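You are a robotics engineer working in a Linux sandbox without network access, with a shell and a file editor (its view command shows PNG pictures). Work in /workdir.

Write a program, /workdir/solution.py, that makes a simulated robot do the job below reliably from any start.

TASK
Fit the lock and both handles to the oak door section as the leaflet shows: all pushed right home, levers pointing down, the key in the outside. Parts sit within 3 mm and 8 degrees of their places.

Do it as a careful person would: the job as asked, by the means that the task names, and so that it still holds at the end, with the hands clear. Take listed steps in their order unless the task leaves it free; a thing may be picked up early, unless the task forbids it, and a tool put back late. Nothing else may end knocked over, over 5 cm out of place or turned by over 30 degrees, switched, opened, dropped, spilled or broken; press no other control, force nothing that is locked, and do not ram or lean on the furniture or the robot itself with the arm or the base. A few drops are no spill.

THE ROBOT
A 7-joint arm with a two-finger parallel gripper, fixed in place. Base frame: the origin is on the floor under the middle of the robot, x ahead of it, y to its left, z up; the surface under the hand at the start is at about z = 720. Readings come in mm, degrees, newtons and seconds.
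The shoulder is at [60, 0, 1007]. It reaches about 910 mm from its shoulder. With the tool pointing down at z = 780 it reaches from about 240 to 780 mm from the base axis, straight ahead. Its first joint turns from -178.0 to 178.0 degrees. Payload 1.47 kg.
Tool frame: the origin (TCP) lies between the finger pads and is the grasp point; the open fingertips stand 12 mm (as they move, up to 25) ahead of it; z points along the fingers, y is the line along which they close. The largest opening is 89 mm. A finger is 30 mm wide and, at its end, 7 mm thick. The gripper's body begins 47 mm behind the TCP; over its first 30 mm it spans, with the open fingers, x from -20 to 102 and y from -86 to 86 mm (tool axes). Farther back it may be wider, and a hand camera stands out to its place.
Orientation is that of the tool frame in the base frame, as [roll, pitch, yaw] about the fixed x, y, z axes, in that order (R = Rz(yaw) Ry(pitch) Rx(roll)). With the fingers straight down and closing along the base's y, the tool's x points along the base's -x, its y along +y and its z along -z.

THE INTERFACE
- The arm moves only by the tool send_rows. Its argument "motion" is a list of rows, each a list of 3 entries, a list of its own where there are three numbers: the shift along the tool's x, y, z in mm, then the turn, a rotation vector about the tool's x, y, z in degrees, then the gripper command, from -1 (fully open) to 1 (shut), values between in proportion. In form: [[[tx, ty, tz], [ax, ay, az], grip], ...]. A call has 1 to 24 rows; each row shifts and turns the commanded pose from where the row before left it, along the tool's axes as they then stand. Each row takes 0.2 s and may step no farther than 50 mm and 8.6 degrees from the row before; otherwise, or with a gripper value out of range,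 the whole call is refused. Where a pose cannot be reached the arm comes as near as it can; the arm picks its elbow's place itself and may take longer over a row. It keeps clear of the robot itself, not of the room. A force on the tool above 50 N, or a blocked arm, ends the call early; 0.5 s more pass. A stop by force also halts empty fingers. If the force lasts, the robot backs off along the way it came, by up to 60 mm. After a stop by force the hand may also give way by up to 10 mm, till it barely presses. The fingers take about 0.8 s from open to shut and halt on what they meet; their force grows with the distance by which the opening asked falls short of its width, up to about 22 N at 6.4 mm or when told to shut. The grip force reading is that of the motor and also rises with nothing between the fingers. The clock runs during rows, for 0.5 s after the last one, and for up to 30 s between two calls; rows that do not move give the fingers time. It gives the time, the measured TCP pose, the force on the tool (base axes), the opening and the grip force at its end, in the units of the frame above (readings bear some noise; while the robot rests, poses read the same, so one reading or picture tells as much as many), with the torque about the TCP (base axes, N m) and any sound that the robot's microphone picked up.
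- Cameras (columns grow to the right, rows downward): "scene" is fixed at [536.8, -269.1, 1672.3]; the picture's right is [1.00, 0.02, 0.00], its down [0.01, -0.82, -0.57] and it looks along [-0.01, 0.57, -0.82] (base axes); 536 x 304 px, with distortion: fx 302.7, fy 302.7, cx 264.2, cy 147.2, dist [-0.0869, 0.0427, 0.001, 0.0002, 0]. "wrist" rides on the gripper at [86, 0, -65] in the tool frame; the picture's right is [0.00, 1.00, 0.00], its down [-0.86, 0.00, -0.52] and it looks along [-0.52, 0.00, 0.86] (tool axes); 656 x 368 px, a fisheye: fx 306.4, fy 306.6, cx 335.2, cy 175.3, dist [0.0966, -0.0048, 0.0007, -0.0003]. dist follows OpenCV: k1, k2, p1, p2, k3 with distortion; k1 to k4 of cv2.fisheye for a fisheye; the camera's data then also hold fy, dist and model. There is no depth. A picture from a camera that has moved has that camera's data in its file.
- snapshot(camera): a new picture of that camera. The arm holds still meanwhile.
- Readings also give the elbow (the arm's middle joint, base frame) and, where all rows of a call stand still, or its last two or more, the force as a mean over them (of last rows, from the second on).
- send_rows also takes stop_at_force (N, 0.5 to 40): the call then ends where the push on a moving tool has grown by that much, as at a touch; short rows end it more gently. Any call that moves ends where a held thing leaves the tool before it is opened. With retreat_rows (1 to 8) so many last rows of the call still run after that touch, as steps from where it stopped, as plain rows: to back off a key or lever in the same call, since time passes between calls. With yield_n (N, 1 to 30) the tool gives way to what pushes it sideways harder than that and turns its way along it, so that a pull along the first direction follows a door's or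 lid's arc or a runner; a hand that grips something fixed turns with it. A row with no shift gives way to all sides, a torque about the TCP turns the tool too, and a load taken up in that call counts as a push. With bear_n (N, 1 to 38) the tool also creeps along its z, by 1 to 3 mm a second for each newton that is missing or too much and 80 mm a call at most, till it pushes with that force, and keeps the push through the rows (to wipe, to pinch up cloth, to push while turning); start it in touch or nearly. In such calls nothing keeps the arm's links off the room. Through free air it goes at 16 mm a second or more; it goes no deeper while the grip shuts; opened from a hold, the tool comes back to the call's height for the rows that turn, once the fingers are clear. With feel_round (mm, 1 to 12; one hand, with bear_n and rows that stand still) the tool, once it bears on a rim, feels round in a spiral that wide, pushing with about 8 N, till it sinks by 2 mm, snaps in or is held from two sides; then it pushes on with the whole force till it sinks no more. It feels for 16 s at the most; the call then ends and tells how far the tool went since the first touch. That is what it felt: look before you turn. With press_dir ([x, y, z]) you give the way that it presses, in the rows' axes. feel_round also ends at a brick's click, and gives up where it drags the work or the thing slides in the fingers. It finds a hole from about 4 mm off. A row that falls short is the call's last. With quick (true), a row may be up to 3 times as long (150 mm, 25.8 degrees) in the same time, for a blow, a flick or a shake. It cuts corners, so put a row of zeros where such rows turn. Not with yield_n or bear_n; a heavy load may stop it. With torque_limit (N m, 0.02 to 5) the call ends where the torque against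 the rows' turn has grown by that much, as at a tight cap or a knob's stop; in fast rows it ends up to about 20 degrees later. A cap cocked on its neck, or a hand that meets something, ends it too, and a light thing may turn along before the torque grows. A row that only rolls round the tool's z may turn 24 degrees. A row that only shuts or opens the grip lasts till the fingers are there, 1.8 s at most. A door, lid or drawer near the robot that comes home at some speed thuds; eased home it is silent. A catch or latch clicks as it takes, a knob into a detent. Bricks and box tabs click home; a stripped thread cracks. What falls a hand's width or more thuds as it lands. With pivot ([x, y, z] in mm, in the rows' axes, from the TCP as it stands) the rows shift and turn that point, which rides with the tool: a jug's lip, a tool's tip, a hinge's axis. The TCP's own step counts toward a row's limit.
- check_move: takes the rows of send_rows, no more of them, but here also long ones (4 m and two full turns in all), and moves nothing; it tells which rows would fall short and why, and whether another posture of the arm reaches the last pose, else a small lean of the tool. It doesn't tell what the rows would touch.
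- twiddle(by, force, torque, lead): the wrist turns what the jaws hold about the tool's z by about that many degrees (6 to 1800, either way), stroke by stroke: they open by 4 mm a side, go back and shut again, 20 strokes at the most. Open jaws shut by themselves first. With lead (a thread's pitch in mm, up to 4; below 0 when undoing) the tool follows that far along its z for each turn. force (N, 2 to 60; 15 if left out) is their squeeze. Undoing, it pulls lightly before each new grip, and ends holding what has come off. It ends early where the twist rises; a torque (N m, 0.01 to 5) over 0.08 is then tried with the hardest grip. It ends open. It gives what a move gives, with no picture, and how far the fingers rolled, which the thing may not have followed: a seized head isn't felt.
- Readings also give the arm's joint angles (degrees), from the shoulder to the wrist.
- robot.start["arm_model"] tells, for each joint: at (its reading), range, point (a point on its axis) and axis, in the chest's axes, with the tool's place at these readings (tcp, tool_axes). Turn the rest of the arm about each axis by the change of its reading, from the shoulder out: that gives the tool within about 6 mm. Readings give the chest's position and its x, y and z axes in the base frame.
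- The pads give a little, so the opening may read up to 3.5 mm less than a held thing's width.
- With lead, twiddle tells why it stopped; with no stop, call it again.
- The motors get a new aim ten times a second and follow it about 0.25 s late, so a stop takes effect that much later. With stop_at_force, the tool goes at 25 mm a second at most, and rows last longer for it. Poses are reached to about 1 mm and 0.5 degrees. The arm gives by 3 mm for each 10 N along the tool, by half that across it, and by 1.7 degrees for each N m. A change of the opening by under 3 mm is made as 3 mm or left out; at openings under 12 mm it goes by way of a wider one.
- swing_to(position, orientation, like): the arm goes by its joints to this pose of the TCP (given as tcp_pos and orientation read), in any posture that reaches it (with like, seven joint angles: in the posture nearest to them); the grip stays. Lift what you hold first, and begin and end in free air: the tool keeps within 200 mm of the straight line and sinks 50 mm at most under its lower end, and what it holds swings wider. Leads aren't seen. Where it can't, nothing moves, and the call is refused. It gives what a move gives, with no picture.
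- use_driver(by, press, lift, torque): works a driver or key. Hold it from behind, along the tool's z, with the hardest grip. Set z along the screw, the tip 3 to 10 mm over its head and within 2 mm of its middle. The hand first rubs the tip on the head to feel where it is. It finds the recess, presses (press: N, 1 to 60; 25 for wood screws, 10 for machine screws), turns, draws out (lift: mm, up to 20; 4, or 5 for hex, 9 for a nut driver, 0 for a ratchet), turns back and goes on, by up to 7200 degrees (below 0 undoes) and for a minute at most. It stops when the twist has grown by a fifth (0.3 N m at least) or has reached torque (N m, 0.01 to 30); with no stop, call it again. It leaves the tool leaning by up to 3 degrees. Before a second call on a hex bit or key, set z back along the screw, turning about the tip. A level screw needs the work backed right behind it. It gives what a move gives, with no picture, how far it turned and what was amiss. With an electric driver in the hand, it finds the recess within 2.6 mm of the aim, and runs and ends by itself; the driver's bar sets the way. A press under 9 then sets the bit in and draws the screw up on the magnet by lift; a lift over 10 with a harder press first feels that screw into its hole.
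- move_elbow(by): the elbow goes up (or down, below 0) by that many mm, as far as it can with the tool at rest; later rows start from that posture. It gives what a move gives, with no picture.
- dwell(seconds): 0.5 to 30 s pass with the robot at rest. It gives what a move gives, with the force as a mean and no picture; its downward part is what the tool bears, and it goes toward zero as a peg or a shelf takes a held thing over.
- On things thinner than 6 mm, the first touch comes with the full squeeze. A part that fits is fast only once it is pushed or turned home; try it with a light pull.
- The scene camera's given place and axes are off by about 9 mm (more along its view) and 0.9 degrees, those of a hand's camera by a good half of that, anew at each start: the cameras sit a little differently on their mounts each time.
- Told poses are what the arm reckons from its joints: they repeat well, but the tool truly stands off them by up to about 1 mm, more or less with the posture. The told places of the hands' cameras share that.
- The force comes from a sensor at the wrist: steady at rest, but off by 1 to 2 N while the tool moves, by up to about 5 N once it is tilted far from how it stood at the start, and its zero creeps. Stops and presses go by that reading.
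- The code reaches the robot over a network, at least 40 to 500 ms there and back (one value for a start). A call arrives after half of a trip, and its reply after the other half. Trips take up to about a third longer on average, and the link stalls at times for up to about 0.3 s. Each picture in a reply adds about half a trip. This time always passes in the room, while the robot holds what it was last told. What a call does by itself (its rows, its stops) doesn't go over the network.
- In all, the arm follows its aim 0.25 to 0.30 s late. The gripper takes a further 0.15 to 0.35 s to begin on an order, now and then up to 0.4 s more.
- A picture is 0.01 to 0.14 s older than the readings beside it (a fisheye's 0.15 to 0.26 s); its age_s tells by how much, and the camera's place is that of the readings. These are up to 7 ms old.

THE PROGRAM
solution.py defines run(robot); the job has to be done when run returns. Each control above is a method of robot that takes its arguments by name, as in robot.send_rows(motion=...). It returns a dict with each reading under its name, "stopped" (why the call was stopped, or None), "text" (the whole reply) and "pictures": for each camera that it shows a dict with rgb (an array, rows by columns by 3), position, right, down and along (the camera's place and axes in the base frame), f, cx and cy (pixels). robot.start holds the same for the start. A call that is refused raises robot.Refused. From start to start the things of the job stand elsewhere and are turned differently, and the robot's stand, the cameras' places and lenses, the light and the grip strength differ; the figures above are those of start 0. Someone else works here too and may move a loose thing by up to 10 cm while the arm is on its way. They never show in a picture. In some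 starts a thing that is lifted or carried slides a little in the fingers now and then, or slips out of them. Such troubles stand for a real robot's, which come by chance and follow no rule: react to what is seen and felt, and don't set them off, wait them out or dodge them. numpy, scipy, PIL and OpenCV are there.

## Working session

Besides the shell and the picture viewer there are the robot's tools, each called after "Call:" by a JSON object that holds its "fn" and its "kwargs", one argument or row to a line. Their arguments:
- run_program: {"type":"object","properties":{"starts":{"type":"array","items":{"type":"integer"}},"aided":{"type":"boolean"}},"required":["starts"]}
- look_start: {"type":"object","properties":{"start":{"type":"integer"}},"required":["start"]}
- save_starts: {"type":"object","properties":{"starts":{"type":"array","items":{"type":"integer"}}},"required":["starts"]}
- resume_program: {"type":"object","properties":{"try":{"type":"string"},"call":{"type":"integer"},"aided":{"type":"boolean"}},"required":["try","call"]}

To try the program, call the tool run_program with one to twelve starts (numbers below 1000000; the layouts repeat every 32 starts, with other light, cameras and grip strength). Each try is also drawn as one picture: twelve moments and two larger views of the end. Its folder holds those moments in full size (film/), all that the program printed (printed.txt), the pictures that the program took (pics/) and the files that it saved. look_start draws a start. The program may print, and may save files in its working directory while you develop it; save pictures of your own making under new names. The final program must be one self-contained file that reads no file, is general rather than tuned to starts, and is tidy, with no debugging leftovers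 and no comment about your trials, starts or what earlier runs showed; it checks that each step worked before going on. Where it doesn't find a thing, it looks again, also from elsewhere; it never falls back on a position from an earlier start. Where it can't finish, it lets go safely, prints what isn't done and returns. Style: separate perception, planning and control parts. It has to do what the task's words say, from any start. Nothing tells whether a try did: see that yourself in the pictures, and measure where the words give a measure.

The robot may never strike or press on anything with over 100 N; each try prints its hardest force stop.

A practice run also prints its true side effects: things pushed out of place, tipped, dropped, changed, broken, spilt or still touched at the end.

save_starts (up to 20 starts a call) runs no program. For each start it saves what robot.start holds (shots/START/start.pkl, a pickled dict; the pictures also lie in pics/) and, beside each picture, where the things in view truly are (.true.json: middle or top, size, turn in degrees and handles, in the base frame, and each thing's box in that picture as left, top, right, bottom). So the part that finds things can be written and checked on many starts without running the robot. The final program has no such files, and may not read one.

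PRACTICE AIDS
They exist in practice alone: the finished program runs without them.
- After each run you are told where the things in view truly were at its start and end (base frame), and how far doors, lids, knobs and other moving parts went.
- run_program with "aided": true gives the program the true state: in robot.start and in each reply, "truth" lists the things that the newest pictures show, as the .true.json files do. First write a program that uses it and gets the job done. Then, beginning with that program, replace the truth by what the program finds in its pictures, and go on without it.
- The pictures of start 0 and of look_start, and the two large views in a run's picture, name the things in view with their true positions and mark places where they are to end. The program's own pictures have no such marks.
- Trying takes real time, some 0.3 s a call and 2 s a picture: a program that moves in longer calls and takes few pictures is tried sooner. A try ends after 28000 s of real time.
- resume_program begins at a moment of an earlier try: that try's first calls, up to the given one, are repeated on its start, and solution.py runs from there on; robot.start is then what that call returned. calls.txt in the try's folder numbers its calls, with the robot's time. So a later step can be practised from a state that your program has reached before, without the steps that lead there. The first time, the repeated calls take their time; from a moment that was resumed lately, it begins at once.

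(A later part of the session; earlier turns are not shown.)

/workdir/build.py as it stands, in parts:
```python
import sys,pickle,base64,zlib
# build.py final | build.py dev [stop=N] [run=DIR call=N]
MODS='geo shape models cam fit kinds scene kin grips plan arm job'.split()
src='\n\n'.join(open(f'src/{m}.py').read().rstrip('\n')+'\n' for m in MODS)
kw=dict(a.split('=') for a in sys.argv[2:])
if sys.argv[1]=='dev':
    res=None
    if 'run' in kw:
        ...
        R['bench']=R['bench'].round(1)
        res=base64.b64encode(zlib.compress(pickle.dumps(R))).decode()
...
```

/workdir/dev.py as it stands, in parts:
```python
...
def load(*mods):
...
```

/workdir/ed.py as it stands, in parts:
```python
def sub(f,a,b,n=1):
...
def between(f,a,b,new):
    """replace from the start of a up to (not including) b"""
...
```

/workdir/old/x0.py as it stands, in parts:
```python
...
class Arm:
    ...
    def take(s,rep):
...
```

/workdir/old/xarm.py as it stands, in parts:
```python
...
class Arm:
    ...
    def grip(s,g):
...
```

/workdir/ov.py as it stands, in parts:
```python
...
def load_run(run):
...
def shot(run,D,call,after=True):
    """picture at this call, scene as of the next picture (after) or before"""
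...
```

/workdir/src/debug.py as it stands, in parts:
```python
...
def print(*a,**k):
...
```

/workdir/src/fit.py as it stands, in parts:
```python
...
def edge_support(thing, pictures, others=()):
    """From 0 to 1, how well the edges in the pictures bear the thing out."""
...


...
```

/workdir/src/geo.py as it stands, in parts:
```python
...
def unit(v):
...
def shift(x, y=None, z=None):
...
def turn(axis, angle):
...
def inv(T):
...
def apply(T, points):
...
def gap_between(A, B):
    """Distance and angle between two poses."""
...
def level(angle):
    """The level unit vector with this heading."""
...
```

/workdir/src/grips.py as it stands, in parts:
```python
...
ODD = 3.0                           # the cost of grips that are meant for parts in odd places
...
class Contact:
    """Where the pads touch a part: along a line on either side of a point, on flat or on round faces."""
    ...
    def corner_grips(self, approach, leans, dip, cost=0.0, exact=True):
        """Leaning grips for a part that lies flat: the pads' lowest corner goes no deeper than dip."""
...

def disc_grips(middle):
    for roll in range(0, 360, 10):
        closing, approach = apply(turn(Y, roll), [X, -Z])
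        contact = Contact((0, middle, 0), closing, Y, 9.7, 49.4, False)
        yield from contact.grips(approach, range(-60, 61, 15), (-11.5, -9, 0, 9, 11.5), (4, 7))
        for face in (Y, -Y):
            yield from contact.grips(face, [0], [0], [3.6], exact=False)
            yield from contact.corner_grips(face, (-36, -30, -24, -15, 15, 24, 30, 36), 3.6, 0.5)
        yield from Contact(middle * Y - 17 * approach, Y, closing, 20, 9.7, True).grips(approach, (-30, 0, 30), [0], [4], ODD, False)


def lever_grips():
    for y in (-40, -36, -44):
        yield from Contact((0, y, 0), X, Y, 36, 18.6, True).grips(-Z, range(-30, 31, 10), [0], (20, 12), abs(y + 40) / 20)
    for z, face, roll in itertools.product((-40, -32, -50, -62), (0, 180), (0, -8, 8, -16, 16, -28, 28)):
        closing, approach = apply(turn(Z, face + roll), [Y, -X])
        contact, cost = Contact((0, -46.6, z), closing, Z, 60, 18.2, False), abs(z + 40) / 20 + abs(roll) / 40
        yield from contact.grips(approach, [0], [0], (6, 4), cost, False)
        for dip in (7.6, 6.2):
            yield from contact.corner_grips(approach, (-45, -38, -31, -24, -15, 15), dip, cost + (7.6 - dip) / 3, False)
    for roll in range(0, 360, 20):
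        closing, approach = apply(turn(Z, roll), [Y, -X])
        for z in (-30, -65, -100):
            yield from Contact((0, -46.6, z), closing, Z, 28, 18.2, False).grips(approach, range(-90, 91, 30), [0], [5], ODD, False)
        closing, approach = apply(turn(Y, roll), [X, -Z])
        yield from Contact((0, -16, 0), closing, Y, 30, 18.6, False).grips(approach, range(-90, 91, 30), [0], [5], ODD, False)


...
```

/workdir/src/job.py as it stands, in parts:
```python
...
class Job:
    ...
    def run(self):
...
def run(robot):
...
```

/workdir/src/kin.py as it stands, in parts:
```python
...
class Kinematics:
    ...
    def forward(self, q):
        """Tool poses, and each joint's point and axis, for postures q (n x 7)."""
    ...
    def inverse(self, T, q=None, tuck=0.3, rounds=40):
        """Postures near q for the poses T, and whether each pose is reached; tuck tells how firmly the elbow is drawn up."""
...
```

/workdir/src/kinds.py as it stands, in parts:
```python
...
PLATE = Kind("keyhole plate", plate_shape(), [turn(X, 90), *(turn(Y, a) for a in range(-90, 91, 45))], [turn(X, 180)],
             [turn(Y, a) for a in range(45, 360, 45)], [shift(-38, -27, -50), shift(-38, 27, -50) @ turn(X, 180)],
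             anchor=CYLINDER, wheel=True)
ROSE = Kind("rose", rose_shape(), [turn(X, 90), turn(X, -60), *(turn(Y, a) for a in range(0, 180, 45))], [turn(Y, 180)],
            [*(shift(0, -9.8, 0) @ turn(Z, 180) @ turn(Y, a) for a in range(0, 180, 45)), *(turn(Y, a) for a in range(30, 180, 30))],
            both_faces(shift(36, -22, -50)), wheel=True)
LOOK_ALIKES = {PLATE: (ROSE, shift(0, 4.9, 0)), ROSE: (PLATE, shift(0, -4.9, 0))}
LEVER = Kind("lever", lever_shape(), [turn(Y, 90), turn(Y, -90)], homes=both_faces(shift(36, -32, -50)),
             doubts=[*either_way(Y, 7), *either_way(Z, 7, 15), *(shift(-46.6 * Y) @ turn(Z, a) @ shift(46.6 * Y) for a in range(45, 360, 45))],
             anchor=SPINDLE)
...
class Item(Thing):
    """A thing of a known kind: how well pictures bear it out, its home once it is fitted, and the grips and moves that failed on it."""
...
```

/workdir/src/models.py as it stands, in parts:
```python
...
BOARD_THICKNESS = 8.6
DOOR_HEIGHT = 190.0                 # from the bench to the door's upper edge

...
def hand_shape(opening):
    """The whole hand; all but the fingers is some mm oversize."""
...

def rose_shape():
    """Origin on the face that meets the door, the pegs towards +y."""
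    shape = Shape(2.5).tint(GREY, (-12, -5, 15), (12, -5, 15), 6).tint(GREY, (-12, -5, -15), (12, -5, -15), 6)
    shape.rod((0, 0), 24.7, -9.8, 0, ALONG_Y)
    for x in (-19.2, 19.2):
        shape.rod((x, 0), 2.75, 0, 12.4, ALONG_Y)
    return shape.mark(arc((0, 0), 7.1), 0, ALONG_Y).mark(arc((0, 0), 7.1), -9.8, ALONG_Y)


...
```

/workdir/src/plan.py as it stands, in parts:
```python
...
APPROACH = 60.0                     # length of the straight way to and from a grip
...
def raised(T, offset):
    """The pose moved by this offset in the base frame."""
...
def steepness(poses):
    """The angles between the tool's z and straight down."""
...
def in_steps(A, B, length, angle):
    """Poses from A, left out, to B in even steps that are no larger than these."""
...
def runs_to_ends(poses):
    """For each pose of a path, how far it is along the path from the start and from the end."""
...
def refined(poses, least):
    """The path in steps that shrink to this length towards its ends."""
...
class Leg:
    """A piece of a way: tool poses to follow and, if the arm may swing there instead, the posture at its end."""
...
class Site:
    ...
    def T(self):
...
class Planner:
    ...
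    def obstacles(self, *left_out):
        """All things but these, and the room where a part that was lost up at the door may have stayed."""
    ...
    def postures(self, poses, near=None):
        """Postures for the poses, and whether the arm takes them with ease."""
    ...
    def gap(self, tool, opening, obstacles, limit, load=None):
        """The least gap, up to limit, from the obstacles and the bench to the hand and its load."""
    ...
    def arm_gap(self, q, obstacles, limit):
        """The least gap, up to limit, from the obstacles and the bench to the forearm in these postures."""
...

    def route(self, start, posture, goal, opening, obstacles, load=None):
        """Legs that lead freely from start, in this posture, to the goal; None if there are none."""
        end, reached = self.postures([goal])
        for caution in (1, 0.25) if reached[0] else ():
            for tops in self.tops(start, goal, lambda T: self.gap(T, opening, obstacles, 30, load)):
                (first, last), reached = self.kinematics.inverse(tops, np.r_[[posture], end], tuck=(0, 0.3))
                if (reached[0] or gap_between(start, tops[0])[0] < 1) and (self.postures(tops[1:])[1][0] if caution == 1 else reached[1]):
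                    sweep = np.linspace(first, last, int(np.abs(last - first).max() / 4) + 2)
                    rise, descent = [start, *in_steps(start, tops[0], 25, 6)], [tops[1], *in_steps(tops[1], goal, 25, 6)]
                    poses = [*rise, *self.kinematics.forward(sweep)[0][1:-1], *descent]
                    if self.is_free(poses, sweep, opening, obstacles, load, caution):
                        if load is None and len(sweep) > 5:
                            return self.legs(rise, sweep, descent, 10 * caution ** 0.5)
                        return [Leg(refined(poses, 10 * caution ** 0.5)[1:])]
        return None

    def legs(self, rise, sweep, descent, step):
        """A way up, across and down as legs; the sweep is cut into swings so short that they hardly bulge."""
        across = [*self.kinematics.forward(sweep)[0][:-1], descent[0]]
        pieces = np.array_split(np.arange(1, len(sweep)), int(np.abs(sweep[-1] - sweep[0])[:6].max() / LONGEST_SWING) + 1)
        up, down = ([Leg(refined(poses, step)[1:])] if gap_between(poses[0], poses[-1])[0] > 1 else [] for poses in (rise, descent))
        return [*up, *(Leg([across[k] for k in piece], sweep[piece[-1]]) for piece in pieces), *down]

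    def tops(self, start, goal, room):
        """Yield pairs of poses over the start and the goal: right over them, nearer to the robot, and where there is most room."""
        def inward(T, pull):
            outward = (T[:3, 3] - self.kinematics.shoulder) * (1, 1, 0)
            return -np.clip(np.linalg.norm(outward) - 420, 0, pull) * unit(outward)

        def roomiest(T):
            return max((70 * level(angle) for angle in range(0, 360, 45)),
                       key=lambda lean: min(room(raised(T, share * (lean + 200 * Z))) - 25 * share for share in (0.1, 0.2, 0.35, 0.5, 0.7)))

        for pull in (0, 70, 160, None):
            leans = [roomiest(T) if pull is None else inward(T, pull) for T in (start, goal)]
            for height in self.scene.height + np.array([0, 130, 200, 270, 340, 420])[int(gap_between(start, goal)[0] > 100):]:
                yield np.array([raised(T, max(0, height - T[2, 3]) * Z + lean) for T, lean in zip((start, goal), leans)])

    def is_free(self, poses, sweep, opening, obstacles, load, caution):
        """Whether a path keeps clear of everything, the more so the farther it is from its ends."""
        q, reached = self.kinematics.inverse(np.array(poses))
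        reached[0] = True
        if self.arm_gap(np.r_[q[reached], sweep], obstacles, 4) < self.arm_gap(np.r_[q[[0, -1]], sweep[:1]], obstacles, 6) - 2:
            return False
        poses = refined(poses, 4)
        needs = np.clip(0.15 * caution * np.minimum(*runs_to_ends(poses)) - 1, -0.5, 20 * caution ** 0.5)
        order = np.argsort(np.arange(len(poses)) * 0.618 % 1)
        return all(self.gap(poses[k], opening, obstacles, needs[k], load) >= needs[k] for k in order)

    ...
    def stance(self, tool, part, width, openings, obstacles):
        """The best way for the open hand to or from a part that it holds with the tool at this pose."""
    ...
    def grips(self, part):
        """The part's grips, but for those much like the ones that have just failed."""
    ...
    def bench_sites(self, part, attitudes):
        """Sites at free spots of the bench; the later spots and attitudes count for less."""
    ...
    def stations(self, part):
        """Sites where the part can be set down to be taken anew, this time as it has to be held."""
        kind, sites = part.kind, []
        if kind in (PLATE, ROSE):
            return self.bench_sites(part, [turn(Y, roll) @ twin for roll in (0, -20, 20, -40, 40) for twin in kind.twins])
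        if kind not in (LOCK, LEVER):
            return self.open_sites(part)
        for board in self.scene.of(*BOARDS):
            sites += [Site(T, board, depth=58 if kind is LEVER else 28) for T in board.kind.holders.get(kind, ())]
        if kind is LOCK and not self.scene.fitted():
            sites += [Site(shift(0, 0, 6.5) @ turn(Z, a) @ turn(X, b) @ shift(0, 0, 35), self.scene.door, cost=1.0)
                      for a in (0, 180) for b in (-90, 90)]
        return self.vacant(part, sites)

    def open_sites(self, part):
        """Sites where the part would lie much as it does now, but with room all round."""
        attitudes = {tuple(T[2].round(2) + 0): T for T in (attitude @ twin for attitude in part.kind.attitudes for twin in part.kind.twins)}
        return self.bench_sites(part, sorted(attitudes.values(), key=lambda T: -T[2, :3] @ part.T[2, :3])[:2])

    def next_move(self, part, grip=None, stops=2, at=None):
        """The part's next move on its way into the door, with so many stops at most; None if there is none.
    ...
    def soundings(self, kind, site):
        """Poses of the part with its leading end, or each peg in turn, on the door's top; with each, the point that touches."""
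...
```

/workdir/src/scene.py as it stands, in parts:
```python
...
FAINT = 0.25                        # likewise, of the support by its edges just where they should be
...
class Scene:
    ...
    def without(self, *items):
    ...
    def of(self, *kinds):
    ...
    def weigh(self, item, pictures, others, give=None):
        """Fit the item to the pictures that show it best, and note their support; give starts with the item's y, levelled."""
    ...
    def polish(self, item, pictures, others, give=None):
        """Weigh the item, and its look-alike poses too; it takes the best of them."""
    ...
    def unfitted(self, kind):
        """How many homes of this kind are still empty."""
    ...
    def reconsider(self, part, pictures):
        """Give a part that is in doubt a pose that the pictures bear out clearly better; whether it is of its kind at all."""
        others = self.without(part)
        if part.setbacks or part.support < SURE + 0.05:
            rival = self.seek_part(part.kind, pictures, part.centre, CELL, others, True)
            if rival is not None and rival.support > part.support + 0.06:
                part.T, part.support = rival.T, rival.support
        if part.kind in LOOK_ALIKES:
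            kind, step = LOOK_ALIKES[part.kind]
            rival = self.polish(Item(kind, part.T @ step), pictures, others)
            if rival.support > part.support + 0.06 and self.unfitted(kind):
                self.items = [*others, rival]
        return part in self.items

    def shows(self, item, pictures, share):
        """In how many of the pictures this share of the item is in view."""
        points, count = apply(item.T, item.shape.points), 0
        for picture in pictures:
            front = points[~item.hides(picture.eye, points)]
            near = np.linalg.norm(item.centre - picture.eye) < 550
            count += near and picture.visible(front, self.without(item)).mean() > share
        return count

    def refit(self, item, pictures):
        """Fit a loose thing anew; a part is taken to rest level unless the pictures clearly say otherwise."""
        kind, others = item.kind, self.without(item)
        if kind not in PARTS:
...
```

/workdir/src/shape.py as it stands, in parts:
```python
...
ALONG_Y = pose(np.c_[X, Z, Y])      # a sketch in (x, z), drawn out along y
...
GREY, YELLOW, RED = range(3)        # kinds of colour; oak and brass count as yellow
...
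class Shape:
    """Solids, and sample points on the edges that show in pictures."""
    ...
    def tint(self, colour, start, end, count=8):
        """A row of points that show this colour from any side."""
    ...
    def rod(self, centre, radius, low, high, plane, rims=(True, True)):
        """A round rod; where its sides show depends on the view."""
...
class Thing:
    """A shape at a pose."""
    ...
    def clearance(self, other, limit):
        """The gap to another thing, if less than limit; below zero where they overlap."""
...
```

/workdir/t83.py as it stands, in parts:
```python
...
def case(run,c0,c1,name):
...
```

```bash
cd /workdir && cat > t84.py <<'E'
from t83 import *
def diag(pl,start,q0,goal,opening,ob,load=None):
    end,r=pl.postures([goal]); print('route',pl.route(start,q0,goal,opening,ob,load) is not None,'goal reached',r,'gap at ends',pl.gap(start,opening,ob,30,load),pl.gap(goal,opening,ob,30,load))
    caution=0.25
    for tops in pl.tops(start,goal,lambda T:pl.gap(T,opening,ob,30,load)):
        (first,last),reached=pl.kinematics.inverse(tops,np.r_[[q0],end],tuck=(0,0.3))
        sweep = np.linspace(first, last, int(np.abs(last - first).max() / 4) + 2)
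        rise, descent = [start, *in_steps(start, tops[0], 25, 6)], [tops[1], *in_steps(tops[1], goal, 25, 6)]
        poses = [*rise, *pl.kinematics.forward(sweep)[0][1:-1], *descent]
        q, rr = pl.kinematics.inverse(np.array(poses)); rr[0]=True
        ag=pl.arm_gap(np.r_[q[rr], sweep], ob, 4),pl.arm_gap(np.r_[q[[0, -1]], sweep[:1]], ob, 6)
        poses = refined(poses, 4); run=runs_to_ends(poses)
        needs = np.clip(0.15 * caution * np.minimum(*run) - 1, -0.5, 20 * caution ** 0.5)
        g=np.array([pl.gap(T,opening,ob,n,load)-n for T,n in zip(poses,needs)]); k=g.argmin()
        who=[getattr(getattr(o,'kind',None),'name','wall/body') for o in (*ob,pl.body) if Thing(hand_shape(round(opening)),poses[k]).clearance(o,needs[k])<needs[k]]
        print(tops[:,2,3].round(),reached,np.round(ag,1),'worst',g[k].round(1),'at',run[0][k].round(),run[1][k].round(),who)
if __name__=='__main__':
    D,sc,pl,s,_=case('048_start11',545,563,'lever')
    part=min(sc.of(LEVER),key=lambda i:np.linalg.norm(apply(inv(sc.foot),i.centre)-(-168,110,15)))
    m=pl.next_move(part); diag(pl,s['T'],s['q'],raised(m.take.tool,APPROACH*m.take.away),m.take.opening,pl.obstacles())
    D,sc,pl,s,part=case('048_start11',sorted(load_run('048_start11')['states'])[0],59,'lock')
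    held=inv(s['T'])@part.T
    for site in pl.stations(part):
        if site.base is sc.door and np.linalg.norm(apply(inv(sc.foot),site.T[:3,3])[:2]-(0,35))<3:
            goal=raised(site.T,24*Z)@inv(held); print(steepness(goal).round(),pl.postures([goal]))
            if pl.postures([goal])[1][0]: diag(pl,s['T'],s['q'],goal,s['width'],pl.obstacles(part),(part.shape,held))
E
python3 t84.py | cut -c1-150; cat src/kin.py | sed -n 1,60p
```

```text
route False goal reached [ True] gap at ends 30 2.57407293803049
[908. 850.] [ True  True] [4 6] worst -29.3 at 349.0 219.0 ['door', 'keyhole plate', 'keyhole plate', 'cylinder', 'lock', 'rose']
[920. 920.] [ True  True] [4 6] worst -31.8 at 358.0 288.0 ['door', 'lock']
[990. 990.] [ True  True] [4 6] worst -7.2 at 762.0 23.0 ['spindle']
[1060. 1060.] [ True  True] [4 6] worst -7.3 at 902.0 23.0 ['spindle']
[1140. 1140.] [ True  True] [4 6] worst -7.3 at 1061.0 24.0 ['spindle']
[908. 850.] [ True  True] [4 6] worst -29.2 at 349.0 219.0 ['door', 'keyhole plate', 'keyhole plate', 'cylinder', 'lock', 'rose']
[920. 920.] [ True  True] [4 6] worst -31.7 at 356.0 288.0 ['door', 'lock']
[990. 990.] [ True  True] [4 6] worst -7.2 at 760.0 23.0 ['spindle']
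[1060. 1060.] [ True  True] [4 6] worst -7.3 at 900.0 23.0 ['spindle']
[1140. 1140.] [ True  True] [4 6] worst -7.3 at 1059.0 24.0 ['spindle']
[908. 850.] [ True  True] [4 6] worst -29.2 at 349.0 219.0 ['door', 'keyhole plate', 'keyhole plate', 'cylinder', 'lock', 'rose']
[920. 920.] [ True  True] [4 6] worst -31.7 at 356.0 288.0 ['door', 'lock']
[990. 990.] [ True  True] [4 6] worst -7.2 at 760.0 23.0 ['spindle']
[1060. 1060.] [ True  True] [4 6] worst -7.3 at 900.0 23.0 ['spindle']
[1140. 1140.] [ True  True] [4 6] worst -7.3 at 1059.0 24.0 ['spindle']
[908. 850.] [ True  True] [4 6] worst -32.1 at 376.0 344.0 ['door', 'keyhole plate', 'cylinder', 'lock']
[920. 920.] [ True  True] [4 6] worst -31.9 at 408.0 361.0 ['door', 'keyhole plate', 'lock']
[990. 990.] [ True  True] [4 6] worst -2.2 at 851.0 18.0 ['spindle']
[1060. 1060.] [ True  True] [4 6] worst -3.7 at 978.0 17.0 ['spindle']
[1140. 1140.] [ True  True] [4 6] worst -4.2 at 1130.0 17.0 ['spindle']
180.0 (array([[ -39.13,  115.  ,   29.01,  114.83,  -76.83,  -92.  , -172.  ]]), array([False]))
0.0 (array([[-14.5 ,  -8.04,  -0.04, 127.61,  -0.2 ,  60.26, 165.69]]), array([ True]))
route False goal reached [ True] gap at ends 13.054229316708259 12.928410445303314
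[850. 956.] [ True  True] [-7.1  5.6] worst -19.6 at 765.0 286.0 []
[920. 956.] [ True  True] [-8.2  5.6] worst -15.4 at 108.0 999.0 ['leaflet']
[990. 990.] [ True  True] [-6.6  5.6] worst -15.1 at 100.0 1110.0 ['leaflet']
[1060. 1060.] [ True  True] [-6.9  5.6] worst -15.1 at 98.0 1251.0 ['leaflet']
[1140. 1140.] [ True  True] [-6.5  5.6] worst -15.1 at 100.0 1410.0 ['leaflet']
[850. 956.] [ True  True] [4.  5.6] worst -21.5 at 778.0 269.0 []
[920. 956.] [ True  True] [-2.6  5.6] worst -4.1 at 776.0 312.0 []
[990. 990.] [ True  True] [-4.9  5.6] worst -2.9 at 94.0 1086.0 ['leaflet']
[1060. 1060.] [ True  True] [-6.   5.6] worst -7.7 at 93.0 1224.0 ['leaflet']
[1140. 1140.] [ True  True] [-6.3  5.6] worst -10.8 at 95.0 1380.0 ['leaflet']
[850. 956.] [ True  True] [4.  5.6] worst -22.0 at 783.0 269.0 []
[920. 956.] [ True  True] [-0.5  5.6] worst -4.2 at 777.0 311.0 []
[990. 990.] [ True  True] [-4.1  5.6] worst 0.0 at 0.0 1179.0 []
[1060. 1060.] [ True  True] [-5.5  5.6] worst -5.0 at 94.0 1220.0 ['leaflet']
[1140. 1140.] [ True  True] [-5.9  5.6] worst -8.7 at 96.0 1376.0 ['leaflet']
[850. 956.] [ True  True] [4.  5.6] worst -24.3 at 751.0 337.0 []
[920. 956.] [ True  True] [0.7 5.6] worst -4.8 at 740.0 388.0 []
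[990. 990.] [ True  True] [-2.6  5.6] worst 0.0 at 0.0 1198.0 []
[1060. 1060.] [ True  True] [-4.3  5.6] worst 0.0 at 0.0 1312.0 []
[1140. 1140.] [ True  True] [-5.3  5.6] worst -4.1 at 95.0 1367.0 ['leaflet']
# =============================================================================
# Planning: the arm's postures
# =============================================================================

WRIST_LENGTH = 247.0                # from the wrist's centre to the TCP


class Kinematics:
    """The arm's joint chain, worked for many postures at once."""

    def __init__(self, start):
        model, chest = start["arm_model"], np.array(start["chest position"], float)
        self.zero = np.array(model["at"], float)
        self.low, self.high = np.array(model["range"], float).T
        self.points = chest + np.array(model["point"], float)
        self.axes = unit(model["axis"])
        self.crosses = np.array([np.cross(np.eye(3), axis) for axis in self.axes])
        axes = np.array(model["tool_axes"], float)
        self.tool = frame(chest + np.array(model["tcp"], float), axes[0], axes[2])
        self.shoulder = self.points[0]

    def forward(self, q):
        """Tool poses, and each joint's point and axis, for postures q (n x 7)."""
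        angles = np.radians(np.atleast_2d(q) - self.zero).T[..., None, None]
        steps = np.tile(np.eye(4), (*angles.shape[:2], 1, 1))
        steps[..., :3, :3] += np.sin(angles) * self.crosses[:, None] + (1 - np.cos(angles)) * (self.crosses @ self.crosses)[:, None]
        steps[..., :3, 3] = self.points[:, None] - np.einsum("jnab,jb->jna", steps[..., :3, :3], self.points)
        chain = np.array(list(itertools.accumulate(steps, np.matmul)))
        points, axes = (np.einsum("jnab,jb->nja", chain[..., :3, :3], vectors) for vectors in (self.points, self.axes))
        return chain[-1] @ self.tool, points + chain[..., :3, 3].swapaxes(0, 1), axes

    def seed(self, T):
        """Elbow-up postures that face the poses T."""
        wrist = T[:, :3, 3] - WRIST_LENGTH * T[:, :3, 2] - self.shoulder
        q = np.tile([0.0, 20, 0, 75, 0, 75, 0], (len(T), 1))
        q[:, 0] = np.degrees(np.arctan2(wrist[:, 1], wrist[:, 0]))
        base = self.forward(q)[0]
        swing = Rotation.from_matrix(base[:, :3, :3].transpose(0, 2, 1) @ T[:, :3, :3]).as_quat()
        q[:, 6] = np.clip(wrap(2 * np.degrees(np.arctan2(swing[:, 2], swing[:, 3]))), -165, 165)
        return q

    def inverse(self, T, q=None, tuck=0.3, rounds=40):
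        """Postures near q for the poses T, and whether each pose is reached; tuck tells how firmly the elbow is drawn up."""
        T = np.asarray(T).reshape(-1, 4, 4)
        q = self.seed(T) if q is None else np.array(np.broadcast_to(q, (len(T), 7)))
        for _ in range(rounds):
            now, points, axes = self.forward(q)
            miss = np.c_[(T[:, :3, 3] - now[:, :3, 3]) / 300,
                         Rotation.from_matrix(T[:, :3, :3] @ now[:, :3, :3].transpose(0, 2, 1)).as_rotvec()]
            if np.abs(miss).max() < 2e-4 and np.abs(q[:, 2] * tuck).max() < 0.3:
                break
            J = np.concatenate([np.cross(axes, now[:, None, :3, 3] - points) / 300, axes], 2).transpose(0, 2, 1)
            pull = np.zeros_like(q)
            pull[:, 2] = -np.radians(q[:, 2]) * tuck
            rest = miss - (J @ pull[:, :, None])[:, :, 0]
            step = pull + (J.transpose(0, 2, 1) @ np.linalg.solve(J @ J.transpose(0, 2, 1) + 4e-4 * np.eye(6),
                                                                 rest[:, :, None]))[:, :, 0]
            step *= np.minimum(1, 0.35 / np.abs(step).max(1, keepdims=True).clip(1e-9))
            q = np.clip(q + np.degrees(step), self.low + 3, self.high - 3)
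        return q, (np.linalg.norm(miss[:, :3], axis=1) < 0.004) & (np.linalg.norm(miss[:, 3:], axis=1) < 0.005)
```

```bash
cd /workdir && cat ed.py; cat > p10.py <<'E'
from ed import *
between('plan','    def route(self','    def legs(self','''    def route(self, start, posture, goal, opening, obstacles, load=None):
        """Legs that lead freely from start, in this posture, to the goal; None if there are none."""
        def room(poses):
            q, reached = self.kinematics.inverse(np.array(poses))
            return [self.arm_gap(q[k], obstacles, self.gap(T, opening, obstacles, 30, load)) if reached[k] else -9 for k, T in enumerate(poses)]

        end, reached = self.postures([goal])
        ways = itertools.tee(self.ways_up(start, goal, room)) if reached[0] else ()
        for caution, (rise, descent) in ((caution, pair) for caution, pairs in zip((1, 0.25), ways) for pair in pairs):
            tops, descent = np.array([rise[-1], descent[-1]]), descent[::-1]
            (first, last), reached = self.kinematics.inverse(tops, np.r_[[posture], end], tuck=(0, 0.3))
            if (reached[0] or gap_between(start, tops[0])[0] < 1) and (self.postures(tops[1:])[1][0] if caution == 1 else reached[1]):
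                sweep = np.linspace(first, last, int(np.abs(last - first).max() / 4) + 2)
                poses = [*rise, *self.kinematics.forward(sweep)[0][1:-1], *descent]
                if self.is_free(poses, sweep, opening, obstacles, load, caution):
                    if load is None and len(sweep) > 5:
                        return self.legs(rise, sweep, descent, 10 * caution ** 0.5)
                    return [Leg(refined(poses, 10 * caution ** 0.5)[1:])]
        return None

''')
between('plan','    def tops(self','    def is_free(self','''    def ways_up(self, start, goal, room):
        """Yield pairs of ways up from the start and the goal: straight, nearer to the robot, and to where there is most room.

        They lean evenly over their whole rise, or, the last ones, step aside early.
        """
        def inward(T, pull):
            outward = (T[:3, 3] - self.kinematics.shoulder) * (1, 1, 0)
            return -np.clip(np.linalg.norm(outward) - 420, 0, pull) * unit(outward)

        def roomiest(T, early):
            shares = np.array([0.05, 0.1, 0.2, 0.35, 0.5, 0.7])
            return max((0 * Z, *(70 * level(angle) for angle in range(0, 360, 45))), key=lambda lean: min(
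                room([raised(T, min(1, (10 if early else 1) * share) * lean + 200 * share * Z) for share in shares]) - 25 * shares))

        def way_up(T, lean, early, height):
            rise = max(0, height - T[2, 3])
            corners = [T, *[raised(T, lean + min(20, rise) * Z)][:early], raised(T, lean + rise * Z)]
            return [T, *(P for A, B in zip(corners, corners[1:]) for P in in_steps(A, B, 25, 6))]

        for pull, early in ((0, False), (70, False), (160, False), (None, False), (None, True)):
            leans = [roomiest(T, early) if pull is None else inward(T, pull) for T in (start, goal)]
            for height in self.scene.height + np.array([0, 130, 200, 270, 340, 420])[int(gap_between(start, goal)[0] > 100):]:
                yield [way_up(T, lean, early, height) for T, lean in zip((start, goal), leans)]

''')
sub('plan','''            return None
        stance.short, stance.cost''','''            return None
        if site.sideways and any(self.gap(T @ grip.tool, grip.width, [self.scene.door], 1.5) < 1.5 for T, _ in self.soundings(kind, site)):
            return None
        stance.short, stance.cost''')
sub('plan','''        if kind in (PLATE, ROSE):
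            return self.bench_sites(part, [turn(Y, roll) @ twin for roll in (0, -20, 20, -40, 40) for twin in kind.twins])''','''        if kind is ROSE:
            return self.bench_sites(part, [turn(Y, facets * FACET) @ twin for facets in (0, -1, 1, -2, 2) for twin in kind.twins])''')
sub('plan','''        """Sites where the part would lie much as it does now, but with room all round."""
        attitudes = {tuple(T[2].round(2) + 0): T for T in (attitude @ twin for attitude in part.kind.attitudes for twin in part.kind.twins)}''','''        """Sites where the part would lie much as it does now, but with room all round. A plate is laid flat, lest it roll off."""
        steady = part.kind.attitudes[:1] if part.kind is PLATE else part.kind.attitudes
        attitudes = {tuple(T[2].round(2) + 0): T for T in (attitude @ twin for attitude in steady for twin in part.kind.twins)}''')
between('grips','def disc_grips(middle):','def lever_grips','''def disc_grips(middle):
    """The rim has facets; held on their corners, a disc may turn."""
    for roll in np.arange(0, 360, FACET / 2):
        closing, approach = apply(turn(Y, roll), [X, -Z])
        contact, on_facets = Contact((0, middle, 0), closing, Y, 9.7, 49.4, False), roll % FACET == 0
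        yield from contact.grips(approach, range(-60, 61, 15), (-11.5, -9, 0, 9, 11.5), (4, 7), 0.5 * (not on_facets), on_facets)
        for face in (Y, -Y):
            yield from contact.grips(face, [0], [0], [3.6], exact=False)
            yield from contact.corner_grips(face, (-36, -30, -24, -15, 15, 24, 30, 36), 3.6, 1 - 0.5 * on_facets, on_facets)
        yield from Contact(middle * Y - 17 * approach, Y, closing, 20, 9.7, True).grips(approach, (-30, 0, 30), [0], [4], ODD, False)


''')
sub('models','''DOOR_HEIGHT = 190.0 ''','''FACET = 22.5                        # degrees, of the rim of a plate or a rose
DOOR_HEIGHT = 190.0 ''')
sub('models','''def rose_shape():
    """Origin on the face that meets the door, the pegs towards +y."""
    shape = Shape(2.5).tint(GREY, (-12, -5, 15), (12, -5, 15), 6).tint(GREY, (-12, -5, -15), (12, -5, -15), 6)
    shape.rod((0, 0), 24.7, -9.8, 0, ALONG_Y)
    for x in (-19.2, 19.2):
        shape.rod((x, 0), 2.75, 0, 12.4, ALONG_Y)
    return''','''def add_pegs(shape):
    return shape.rod((-19.2, 0), 2.75, 0, 12.4, ALONG_Y).rod((19.2, 0), 2.75, 0, 12.4, ALONG_Y)


def rose_shape():
    """Origin on the face that meets the door, the pegs towards +y."""
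    shape = Shape(2.5).tint(GREY, (-12, -5, 15), (12, -5, 15), 6).tint(GREY, (-12, -5, -15), (12, -5, -15), 6)
    add_pegs(shape.rod((0, 0), 24.7, -9.8, 0, ALONG_Y))
    return''')
sub('kinds','LOOK_ALIKES =','PEGS = add_pegs(Shape(2.5))\nLOOK_ALIKES =')
sub('scene','''        if part.kind in LOOK_ALIKES:
            kind, step = LOOK_ALIKES[part.kind]
            rival = self.polish(Item(kind, part.T @ step), pictures, others)
            if rival.support > part.support + 0.06 and self.unfitted(kind):
                self.items = [*others, rival]
        return part in self.items
''','''        if part.kind in LOOK_ALIKES:
            kind, step = LOOK_ALIKES[part.kind]
            pegged = self.pegs_up(part, pictures)
            rival = pegged or self.polish(Item(kind, part.T @ step), pictures, others)
            if rival.kind is part.kind:
                part.T = rival.T
            elif (pegged or rival.support > part.support + 0.06) and self.unfitted(kind):
                self.items = [*others, rival]
        return part in self.items

    def pegs_up(self, disc, pictures):
        """The rose that a lying disc has to be if the pictures show pegs on its upper face; else None."""
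        others, middle = self.without(disc), disc.T @ shift(0, -4.9 * (disc.kind is ROSE), 0)
        faces = [middle @ turn(Z, 180 * (middle[2, 1] < 0)) @ shift(0, 4.9, 0) @ turn(Y, roll) for roll in range(0, 180, 6)]
        supports = [edge_support(Thing(PEGS, T), pictures, others) for T in faces] if abs(middle[2, 1]) > 0.6 else [0]
        if max(supports) < FAINT:
            return None
        return self.weigh(Item(ROSE, faces[np.argmax(supports)]), pictures, others, (0.5, 0.5, 0.5, 1, 1, 4))
''')
E
python3 p10.py && python3 build.py dev cap=3600 && cat > t84b.py <<'E'
from t83 import *
D,sc,pl,s,_=case('048_start11',545,563,'lever')
part=min(sc.of(LEVER),key=lambda i:np.linalg.norm(apply(inv(sc.foot),i.centre)-(-168,110,15)))
m=pl.next_move(part); t=time.process_time(); r=pl.route(s['T'],s['q'],raised(m.take.tool,APPROACH*m.take.away),m.take.opening,pl.obstacles()); print(r and [len(l.poses) for l in r],time.process_time()-t)
D,sc,pl,s,part=case('048_start11',sorted(load_run('048_start11')['states'])[0],59,'lock')
held=inv(s['T'])@part.T
for site in pl.stations(part):
    if site.base is sc.door and np.linalg.norm(apply(inv(sc.foot),site.T[:3,3])[:2]-(0,35))<3:
        goal=raised(site.T,24*Z)@inv(held)
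        if pl.postures([goal])[1][0]: t=time.process_time(); r=pl.route(s['T'],s['q'],goal,s['width'],pl.obstacles(part),(part.shape,held)); print(r and [len(l.poses) for l in r],time.process_time()-t)
E
python3 t84b.py; cat > t85.py <<'E'
from ov import *
for run,c0,cs,name,T,x in pickle.load(open('disc_cases.pkl','rb')):
    if run=='045_start12' and c0>5000: continue
    D=load_run(run); P=[shot(run,D,c,False)[0] for c in cs]; _,sc,_,s=shot(run,D,cs[2],True)
    it=min(sc.of(ROSE,PLATE),key=lambda i:np.linalg.norm(i.T-T)); T0=it.T
    r=sc.pegs_up(it,P)
    if r: print(run,c0,name,x['name'],f'err {np.linalg.norm(it.centre-x["centre"]):.1f} -> {np.linalg.norm(r.centre-x["centre"]):.1f} sup {r.support:.2f}',min(gap_between(T0@tw,r.T)[1] for tw in ROSE.twins).round(1))
E
python3 t85.py
```

```text
def sub(f,a,b,n=1):
    s=open(f'src/{f}.py').read(); assert s.count(a)>=1,(f,a); open(f'src/{f}.py','w').write(s.replace(a,b) if n==0 else s.replace(a,b,n))
def between(f,a,b,new):
    """replace from the start of a up to (not including) b"""
    s=open(f'src/{f}.py').read(); i=s.index(a); j=s.index(b,i) if b else len(s); open(f'src/{f}.py','w').write(s[:i]+new+s[j:])
[9, 13, 13, 16] 0.7523744209999994
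[97] 0.720210636
045_start12 3761 rose lever rose err 1.1 -> 1.3 sup 0.61 0.6
045_start12 3791 rose lever rose err 1.1 -> 1.0 sup 0.60 0.7
045_start13 3617 rose lever rose err 2.1 -> 2.1 sup 0.69 0.8
045_start13 3651 rose lever rose err 1.7 -> 1.6 sup 0.62 0.7
045_start15 760 rose lever rose err 0.8 -> 1.2 sup 0.64 0.6
045_start15 863 rose lever rose err 1.0 -> 1.1 sup 0.58 1.5
045_start16 734 rose lever rose err 9.5 -> 1.4 sup 0.66 176.1
045_start16 1071 rose lever rose err 12.6 -> 0.9 sup 0.64 179.6
045_start17 3815 rose lever rose err 0.5 -> 0.7 sup 0.65 0.2
045_start17 3849 rose lever rose err 0.5 -> 0.5 sup 0.63 0.9
047_start25 350 rose lever rose err 0.6 -> 0.6 sup 0.61 0.6
048_start2 363 rose lever rose err 0.7 -> 0.6 sup 0.70 1.1
048_start2 400 rose lever rose err 0.9 -> 1.0 sup 0.65 0.0
048_start29 466 rose lever rose err 13.3 -> 0.9 sup 0.71 179.8
048_start29 548 rose lever rose err 12.9 -> 0.5 sup 0.70 179.7
048_start29 684 rose lever rose err 10.3 -> 0.7 sup 0.65 175.6
048_start29 729 rose lever rose err 9.7 -> 1.2 sup 0.66 175.0
048_start29 803 rose lever rose err 0.2 -> 0.4 sup 0.57 0.2
048_start3 428 rose lever rose err 1.0 -> 1.0 sup 0.69 0.6
048_start5 532 rose lever rose err 1.2 -> 2.9 sup 0.70 0.1
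048_start5 743 rose lever rose err 2.0 -> 2.4 sup 0.68 1.0
048_start5 777 rose lever rose err 1.3 -> 1.7 sup 0.67 0.8
```

```bash
cd /workdir && ls && wc -l src/*.py && ls runs | tail -15
```

```text
a.png
bad1.pkl
bad2.pkl
bak
build.py
cal0.pkl
cal1.pkl
corr0.npy
dev.py
disc_cases.pkl
discs.pkl
door0.npy
ds1.pkl
ds2.pkl
e1.py
e2.py
e3.py
e4.py
ed.py
fin.py
held.pkl
hv.py
lab.py
lg
lv
mont.py
mount0.npy
mv.py
o1.txt
o2.txt
old
ov.png
ov.py
oz.py
p1.py
p10.py
p2.py
p3.py
p4.py
p5.py
p6.py
p7.py
p8.py
p9.py
pics
pm.py
rect.py
res_A.pkl
res_B.pkl
res_C.pkl
res_D.pkl
res_E.pkl
res_Load.pkl
rt.py
runs
se.py
shots
show.py
sm
solution.py
src
start0
sv.py
t1.py
t10.py
t11.py
t12.py
t13.py
t2.py
t20.py
t21.py
t22.py
t23.py
t24.py
t25.py
t26.py
t27.py
t28.py
t29.py
t3.py
t30.py
t31.py
t32.py
t33.py
t34.py
t35.py
t36.py
t37.py
t38.py
t39.py
t4.py
t40.py
t41.py
t42.py
t43.py
t44.py
t45.py
t46.py
t47.py
t48.py
t49.py
t5.py
t50.py
t51.py
t52.py
t53.py
t54.py
t55.py
t56.py
t57.py
t58.py
t59.py
t6.py
t60.py
t61.py
t62.py
t63.py
t64.py
t65.py
t66.py
t67.py
t68.py
t69.py
t7.py
t70.py
t71.py
t72.py
t73.py
t74.py
t75.py
t76.py
t77.py
t78.py
t79.py
t8.py
t80.py
t81.py
t82.py
t83.py
t84.py
t84b.py
t85.py
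t9.py
tt.py
v
x20.py
x21.py
x22.py
x23.py
x24.py
x25.py
x26.py
x27.py
xdrop.py
xraw.py
zv.py
   106 src/arm.py
   181 src/cam.py
   120 src/debug.py
   113 src/fit.py
    83 src/geo.py
   151 src/grips.py
   421 src/job.py
    60 src/kin.py
    82 src/kinds.py
   161 src/models.py
   522 src/plan.py
   452 src/scene.py
   193 src/shape.py
  2645 total
047_start29
047_start30
047_start31
048_start1
048_start10
048_start11
048_start13
048_start2
048_start26
048_start29
048_start3
048_start31
048_start4
048_start5
048_start6
```

```bash
cd /workdir && cat t76.py && cat t51.py && cat build.py
```

```text
# plan + routes for a part
from t68 import *
for a in sys.argv[1:]:
    sc,pl,part=why(*a.split(':')); t=time.process_time(); m=pl.next_move(part)
    if m is None: print(a,'NONE'); continue
    print(a,'cost',round(m.cost,1),'site',m.site.home,m.site.base and m.site.base.kind.name,'open',m.take.opening,'away',m.take.away,'lift',m.take.lift,'steep',steepness(m.take.tool).round(),steepness(m.leave.tool).round(),f'{time.process_time()-t:.0f}s')
    V=pl.views_round(part,3); q=pl.postures([V[-1]])[0][0]
    r=pl.route(V[-1],q,raised(m.take.tool,APPROACH*m.take.away),m.take.opening,pl.obstacles()); print('  route in',r and len(r))
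    S=raised(m.take.tool,m.take.lift); q=pl.postures([S])[0][0]; held=inv(m.grip.tool)
    r=pl.route(S,q,raised(m.site.T,-(m.site.depth+24)*m.site.way)@m.grip.tool,m.grip.width,pl.obstacles(part),(part.shape,held)); print('  route on',r and len(r),f'{time.process_time()-t:.0f}s')
from ov import *
rng=np.random.default_rng(int(sys.argv[1])); import collections
res=collections.defaultdict(list); bad=[]
for run in sys.argv[2:]:
    D=load_run(run); L=[l for l in open(f'runs/{run}/log.txt') if '== ' in l]; seen=set()
    for l in L:
        name=l.split('== ')[1].split(' at')[0]; c=int(l[1:l.index(']')])
        if name in seen: continue
        seen.add(name)
        for trial in range(4):
            sc,pl,st=scene_at(D,c); kind=[k for k in PARTS if k.name==name][0]; part=[p for p in sc.of(kind) if p.home is None][0]; others=sc.without(part)
            for _ in range(5000):
                base=[sc.door,*sc.of(*BOARDS)][rng.choice(3,p=(.5,.25,.25))]; xy=apply(base.T,(rng.uniform(-190,190),rng.uniform(-130,130),0))
                T0=kind.rests[rng.integers(len(kind.rests))] if trial<3 else kind.tumbles[rng.integers(len(kind.tumbles))]
                if trial<3 and (kind is LOCK and T0[2,2]>.9 or kind.wheel and abs(T0[2,1])<.1 or kind is CYLINDER and abs(T0[2,1])>.9): continue
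                for h in (0,8.8,10.7):
                    part.T=shift(xy[0],xy[1],sc.height+h)@T0; g=min(part.clearance(o,30) for o in others)
                    if g>=0: break
                if g>=0 and (g<25 if trial<3 else g<3) and np.abs(sc.bench-part.centre)[:,:2].max(1).min()<(60 if h==0 else 200): break
            t=time.process_time(); m=pl.next_move(part); t1=time.process_time()-t; how='plan'
            if m is None: m=pl.clearing(part); how='clear' if m else 'NONE'
            res[name].append(f"{how if how!='plan' else ''}{m.cost if m else 0:.0f}{'t' if trial==3 else ''}({time.process_time()-t:.0f}s)")
            if how!='plan': bad.append((run,c,name,part.T)); print(run,c,name,how,apply(inv(base.T),part.centre).round(),base.kind.name,'up',part.T[2,:3],flush=True)
for k,v in res.items(): print(k,*v)
pickle.dump(bad,open(f'bad{sys.argv[1]}.pkl','wb'))
import sys,pickle,base64,zlib
# build.py final | build.py dev [stop=N] [run=DIR call=N]
MODS='geo shape models cam fit kinds scene kin grips plan arm job'.split()
src='\n\n'.join(open(f'src/{m}.py').read().rstrip('\n')+'\n' for m in MODS)
kw=dict(a.split('=') for a in sys.argv[2:])
if sys.argv[1]=='dev':
    res=None
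    if 'run' in kw:
        D=pickle.load(open(f"runs/{kw['run']}/dev.pkl",'rb')); R=dict(D['states'][int(kw['call'])],start=D['start'])
        R['bench']=R['bench'].round(1)
        res=base64.b64encode(zlib.compress(pickle.dumps(R))).decode()
    src+=f"\nRESUME={res!r}\nSTOP={kw.get('stop')}\nCAP={kw.get('cap',3600)}\n"+open('src/debug.py').read()
    if 'extra' in kw: src+=open(kw['extra']).read()
open('solution.py','w').write(src)
```

```bash
cd /workdir && (timeout 500 python3 t76.py 048_start5:931:keyh 048_start5:576:keyh > o1.txt 2>&1 &) ; timeout 560 python3 t51.py 7 048_start1 > o2.txt 2>&1; cat o1.txt; cat o2.txt
```

```text
048_start5:931:keyh NONE
048_start5:576:keyh cost 11.2 site None None open 65.4 away [ 0.03 -0.09  1.  ] lift [ 0.    0.   45.76] steep 6.0 0.0 2s
  route in 1
  route on 1 2s
048_start1 98 cylinder clear [  57.  -74. -162.] door up [0.99 0.09 0.11]
048_start1 157 spindle NONE [169. -31.  -4.] cylinder board up [0. 0. 1.]
048_start1 751 key NONE [ 176.   55. -186.] door up [0. 0. 1.]
048_start1 751 key clear [   3. -110.   19.] cylinder board up [-0.8  -0.56  0.22]
lock 10(0s) 10(0s) 10(0s) 11t(1s)
cylinder 3(3s) 3(2s) 11(3s) clear3t(0s)
spindle NONE0(0s) 12(1s) 11(1s) 4t(0s)
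rose 3(1s) 16(2s) 3(2s) 6t(4s)
keyhole plate 5(6s) 6(8s) 6(3s) 13t(4s)
lever 6(1s) 7(1s) 9(2s) 1t(1s)
key 1(0s) 2(0s) NONE0(2s) clear3t(0s)
```

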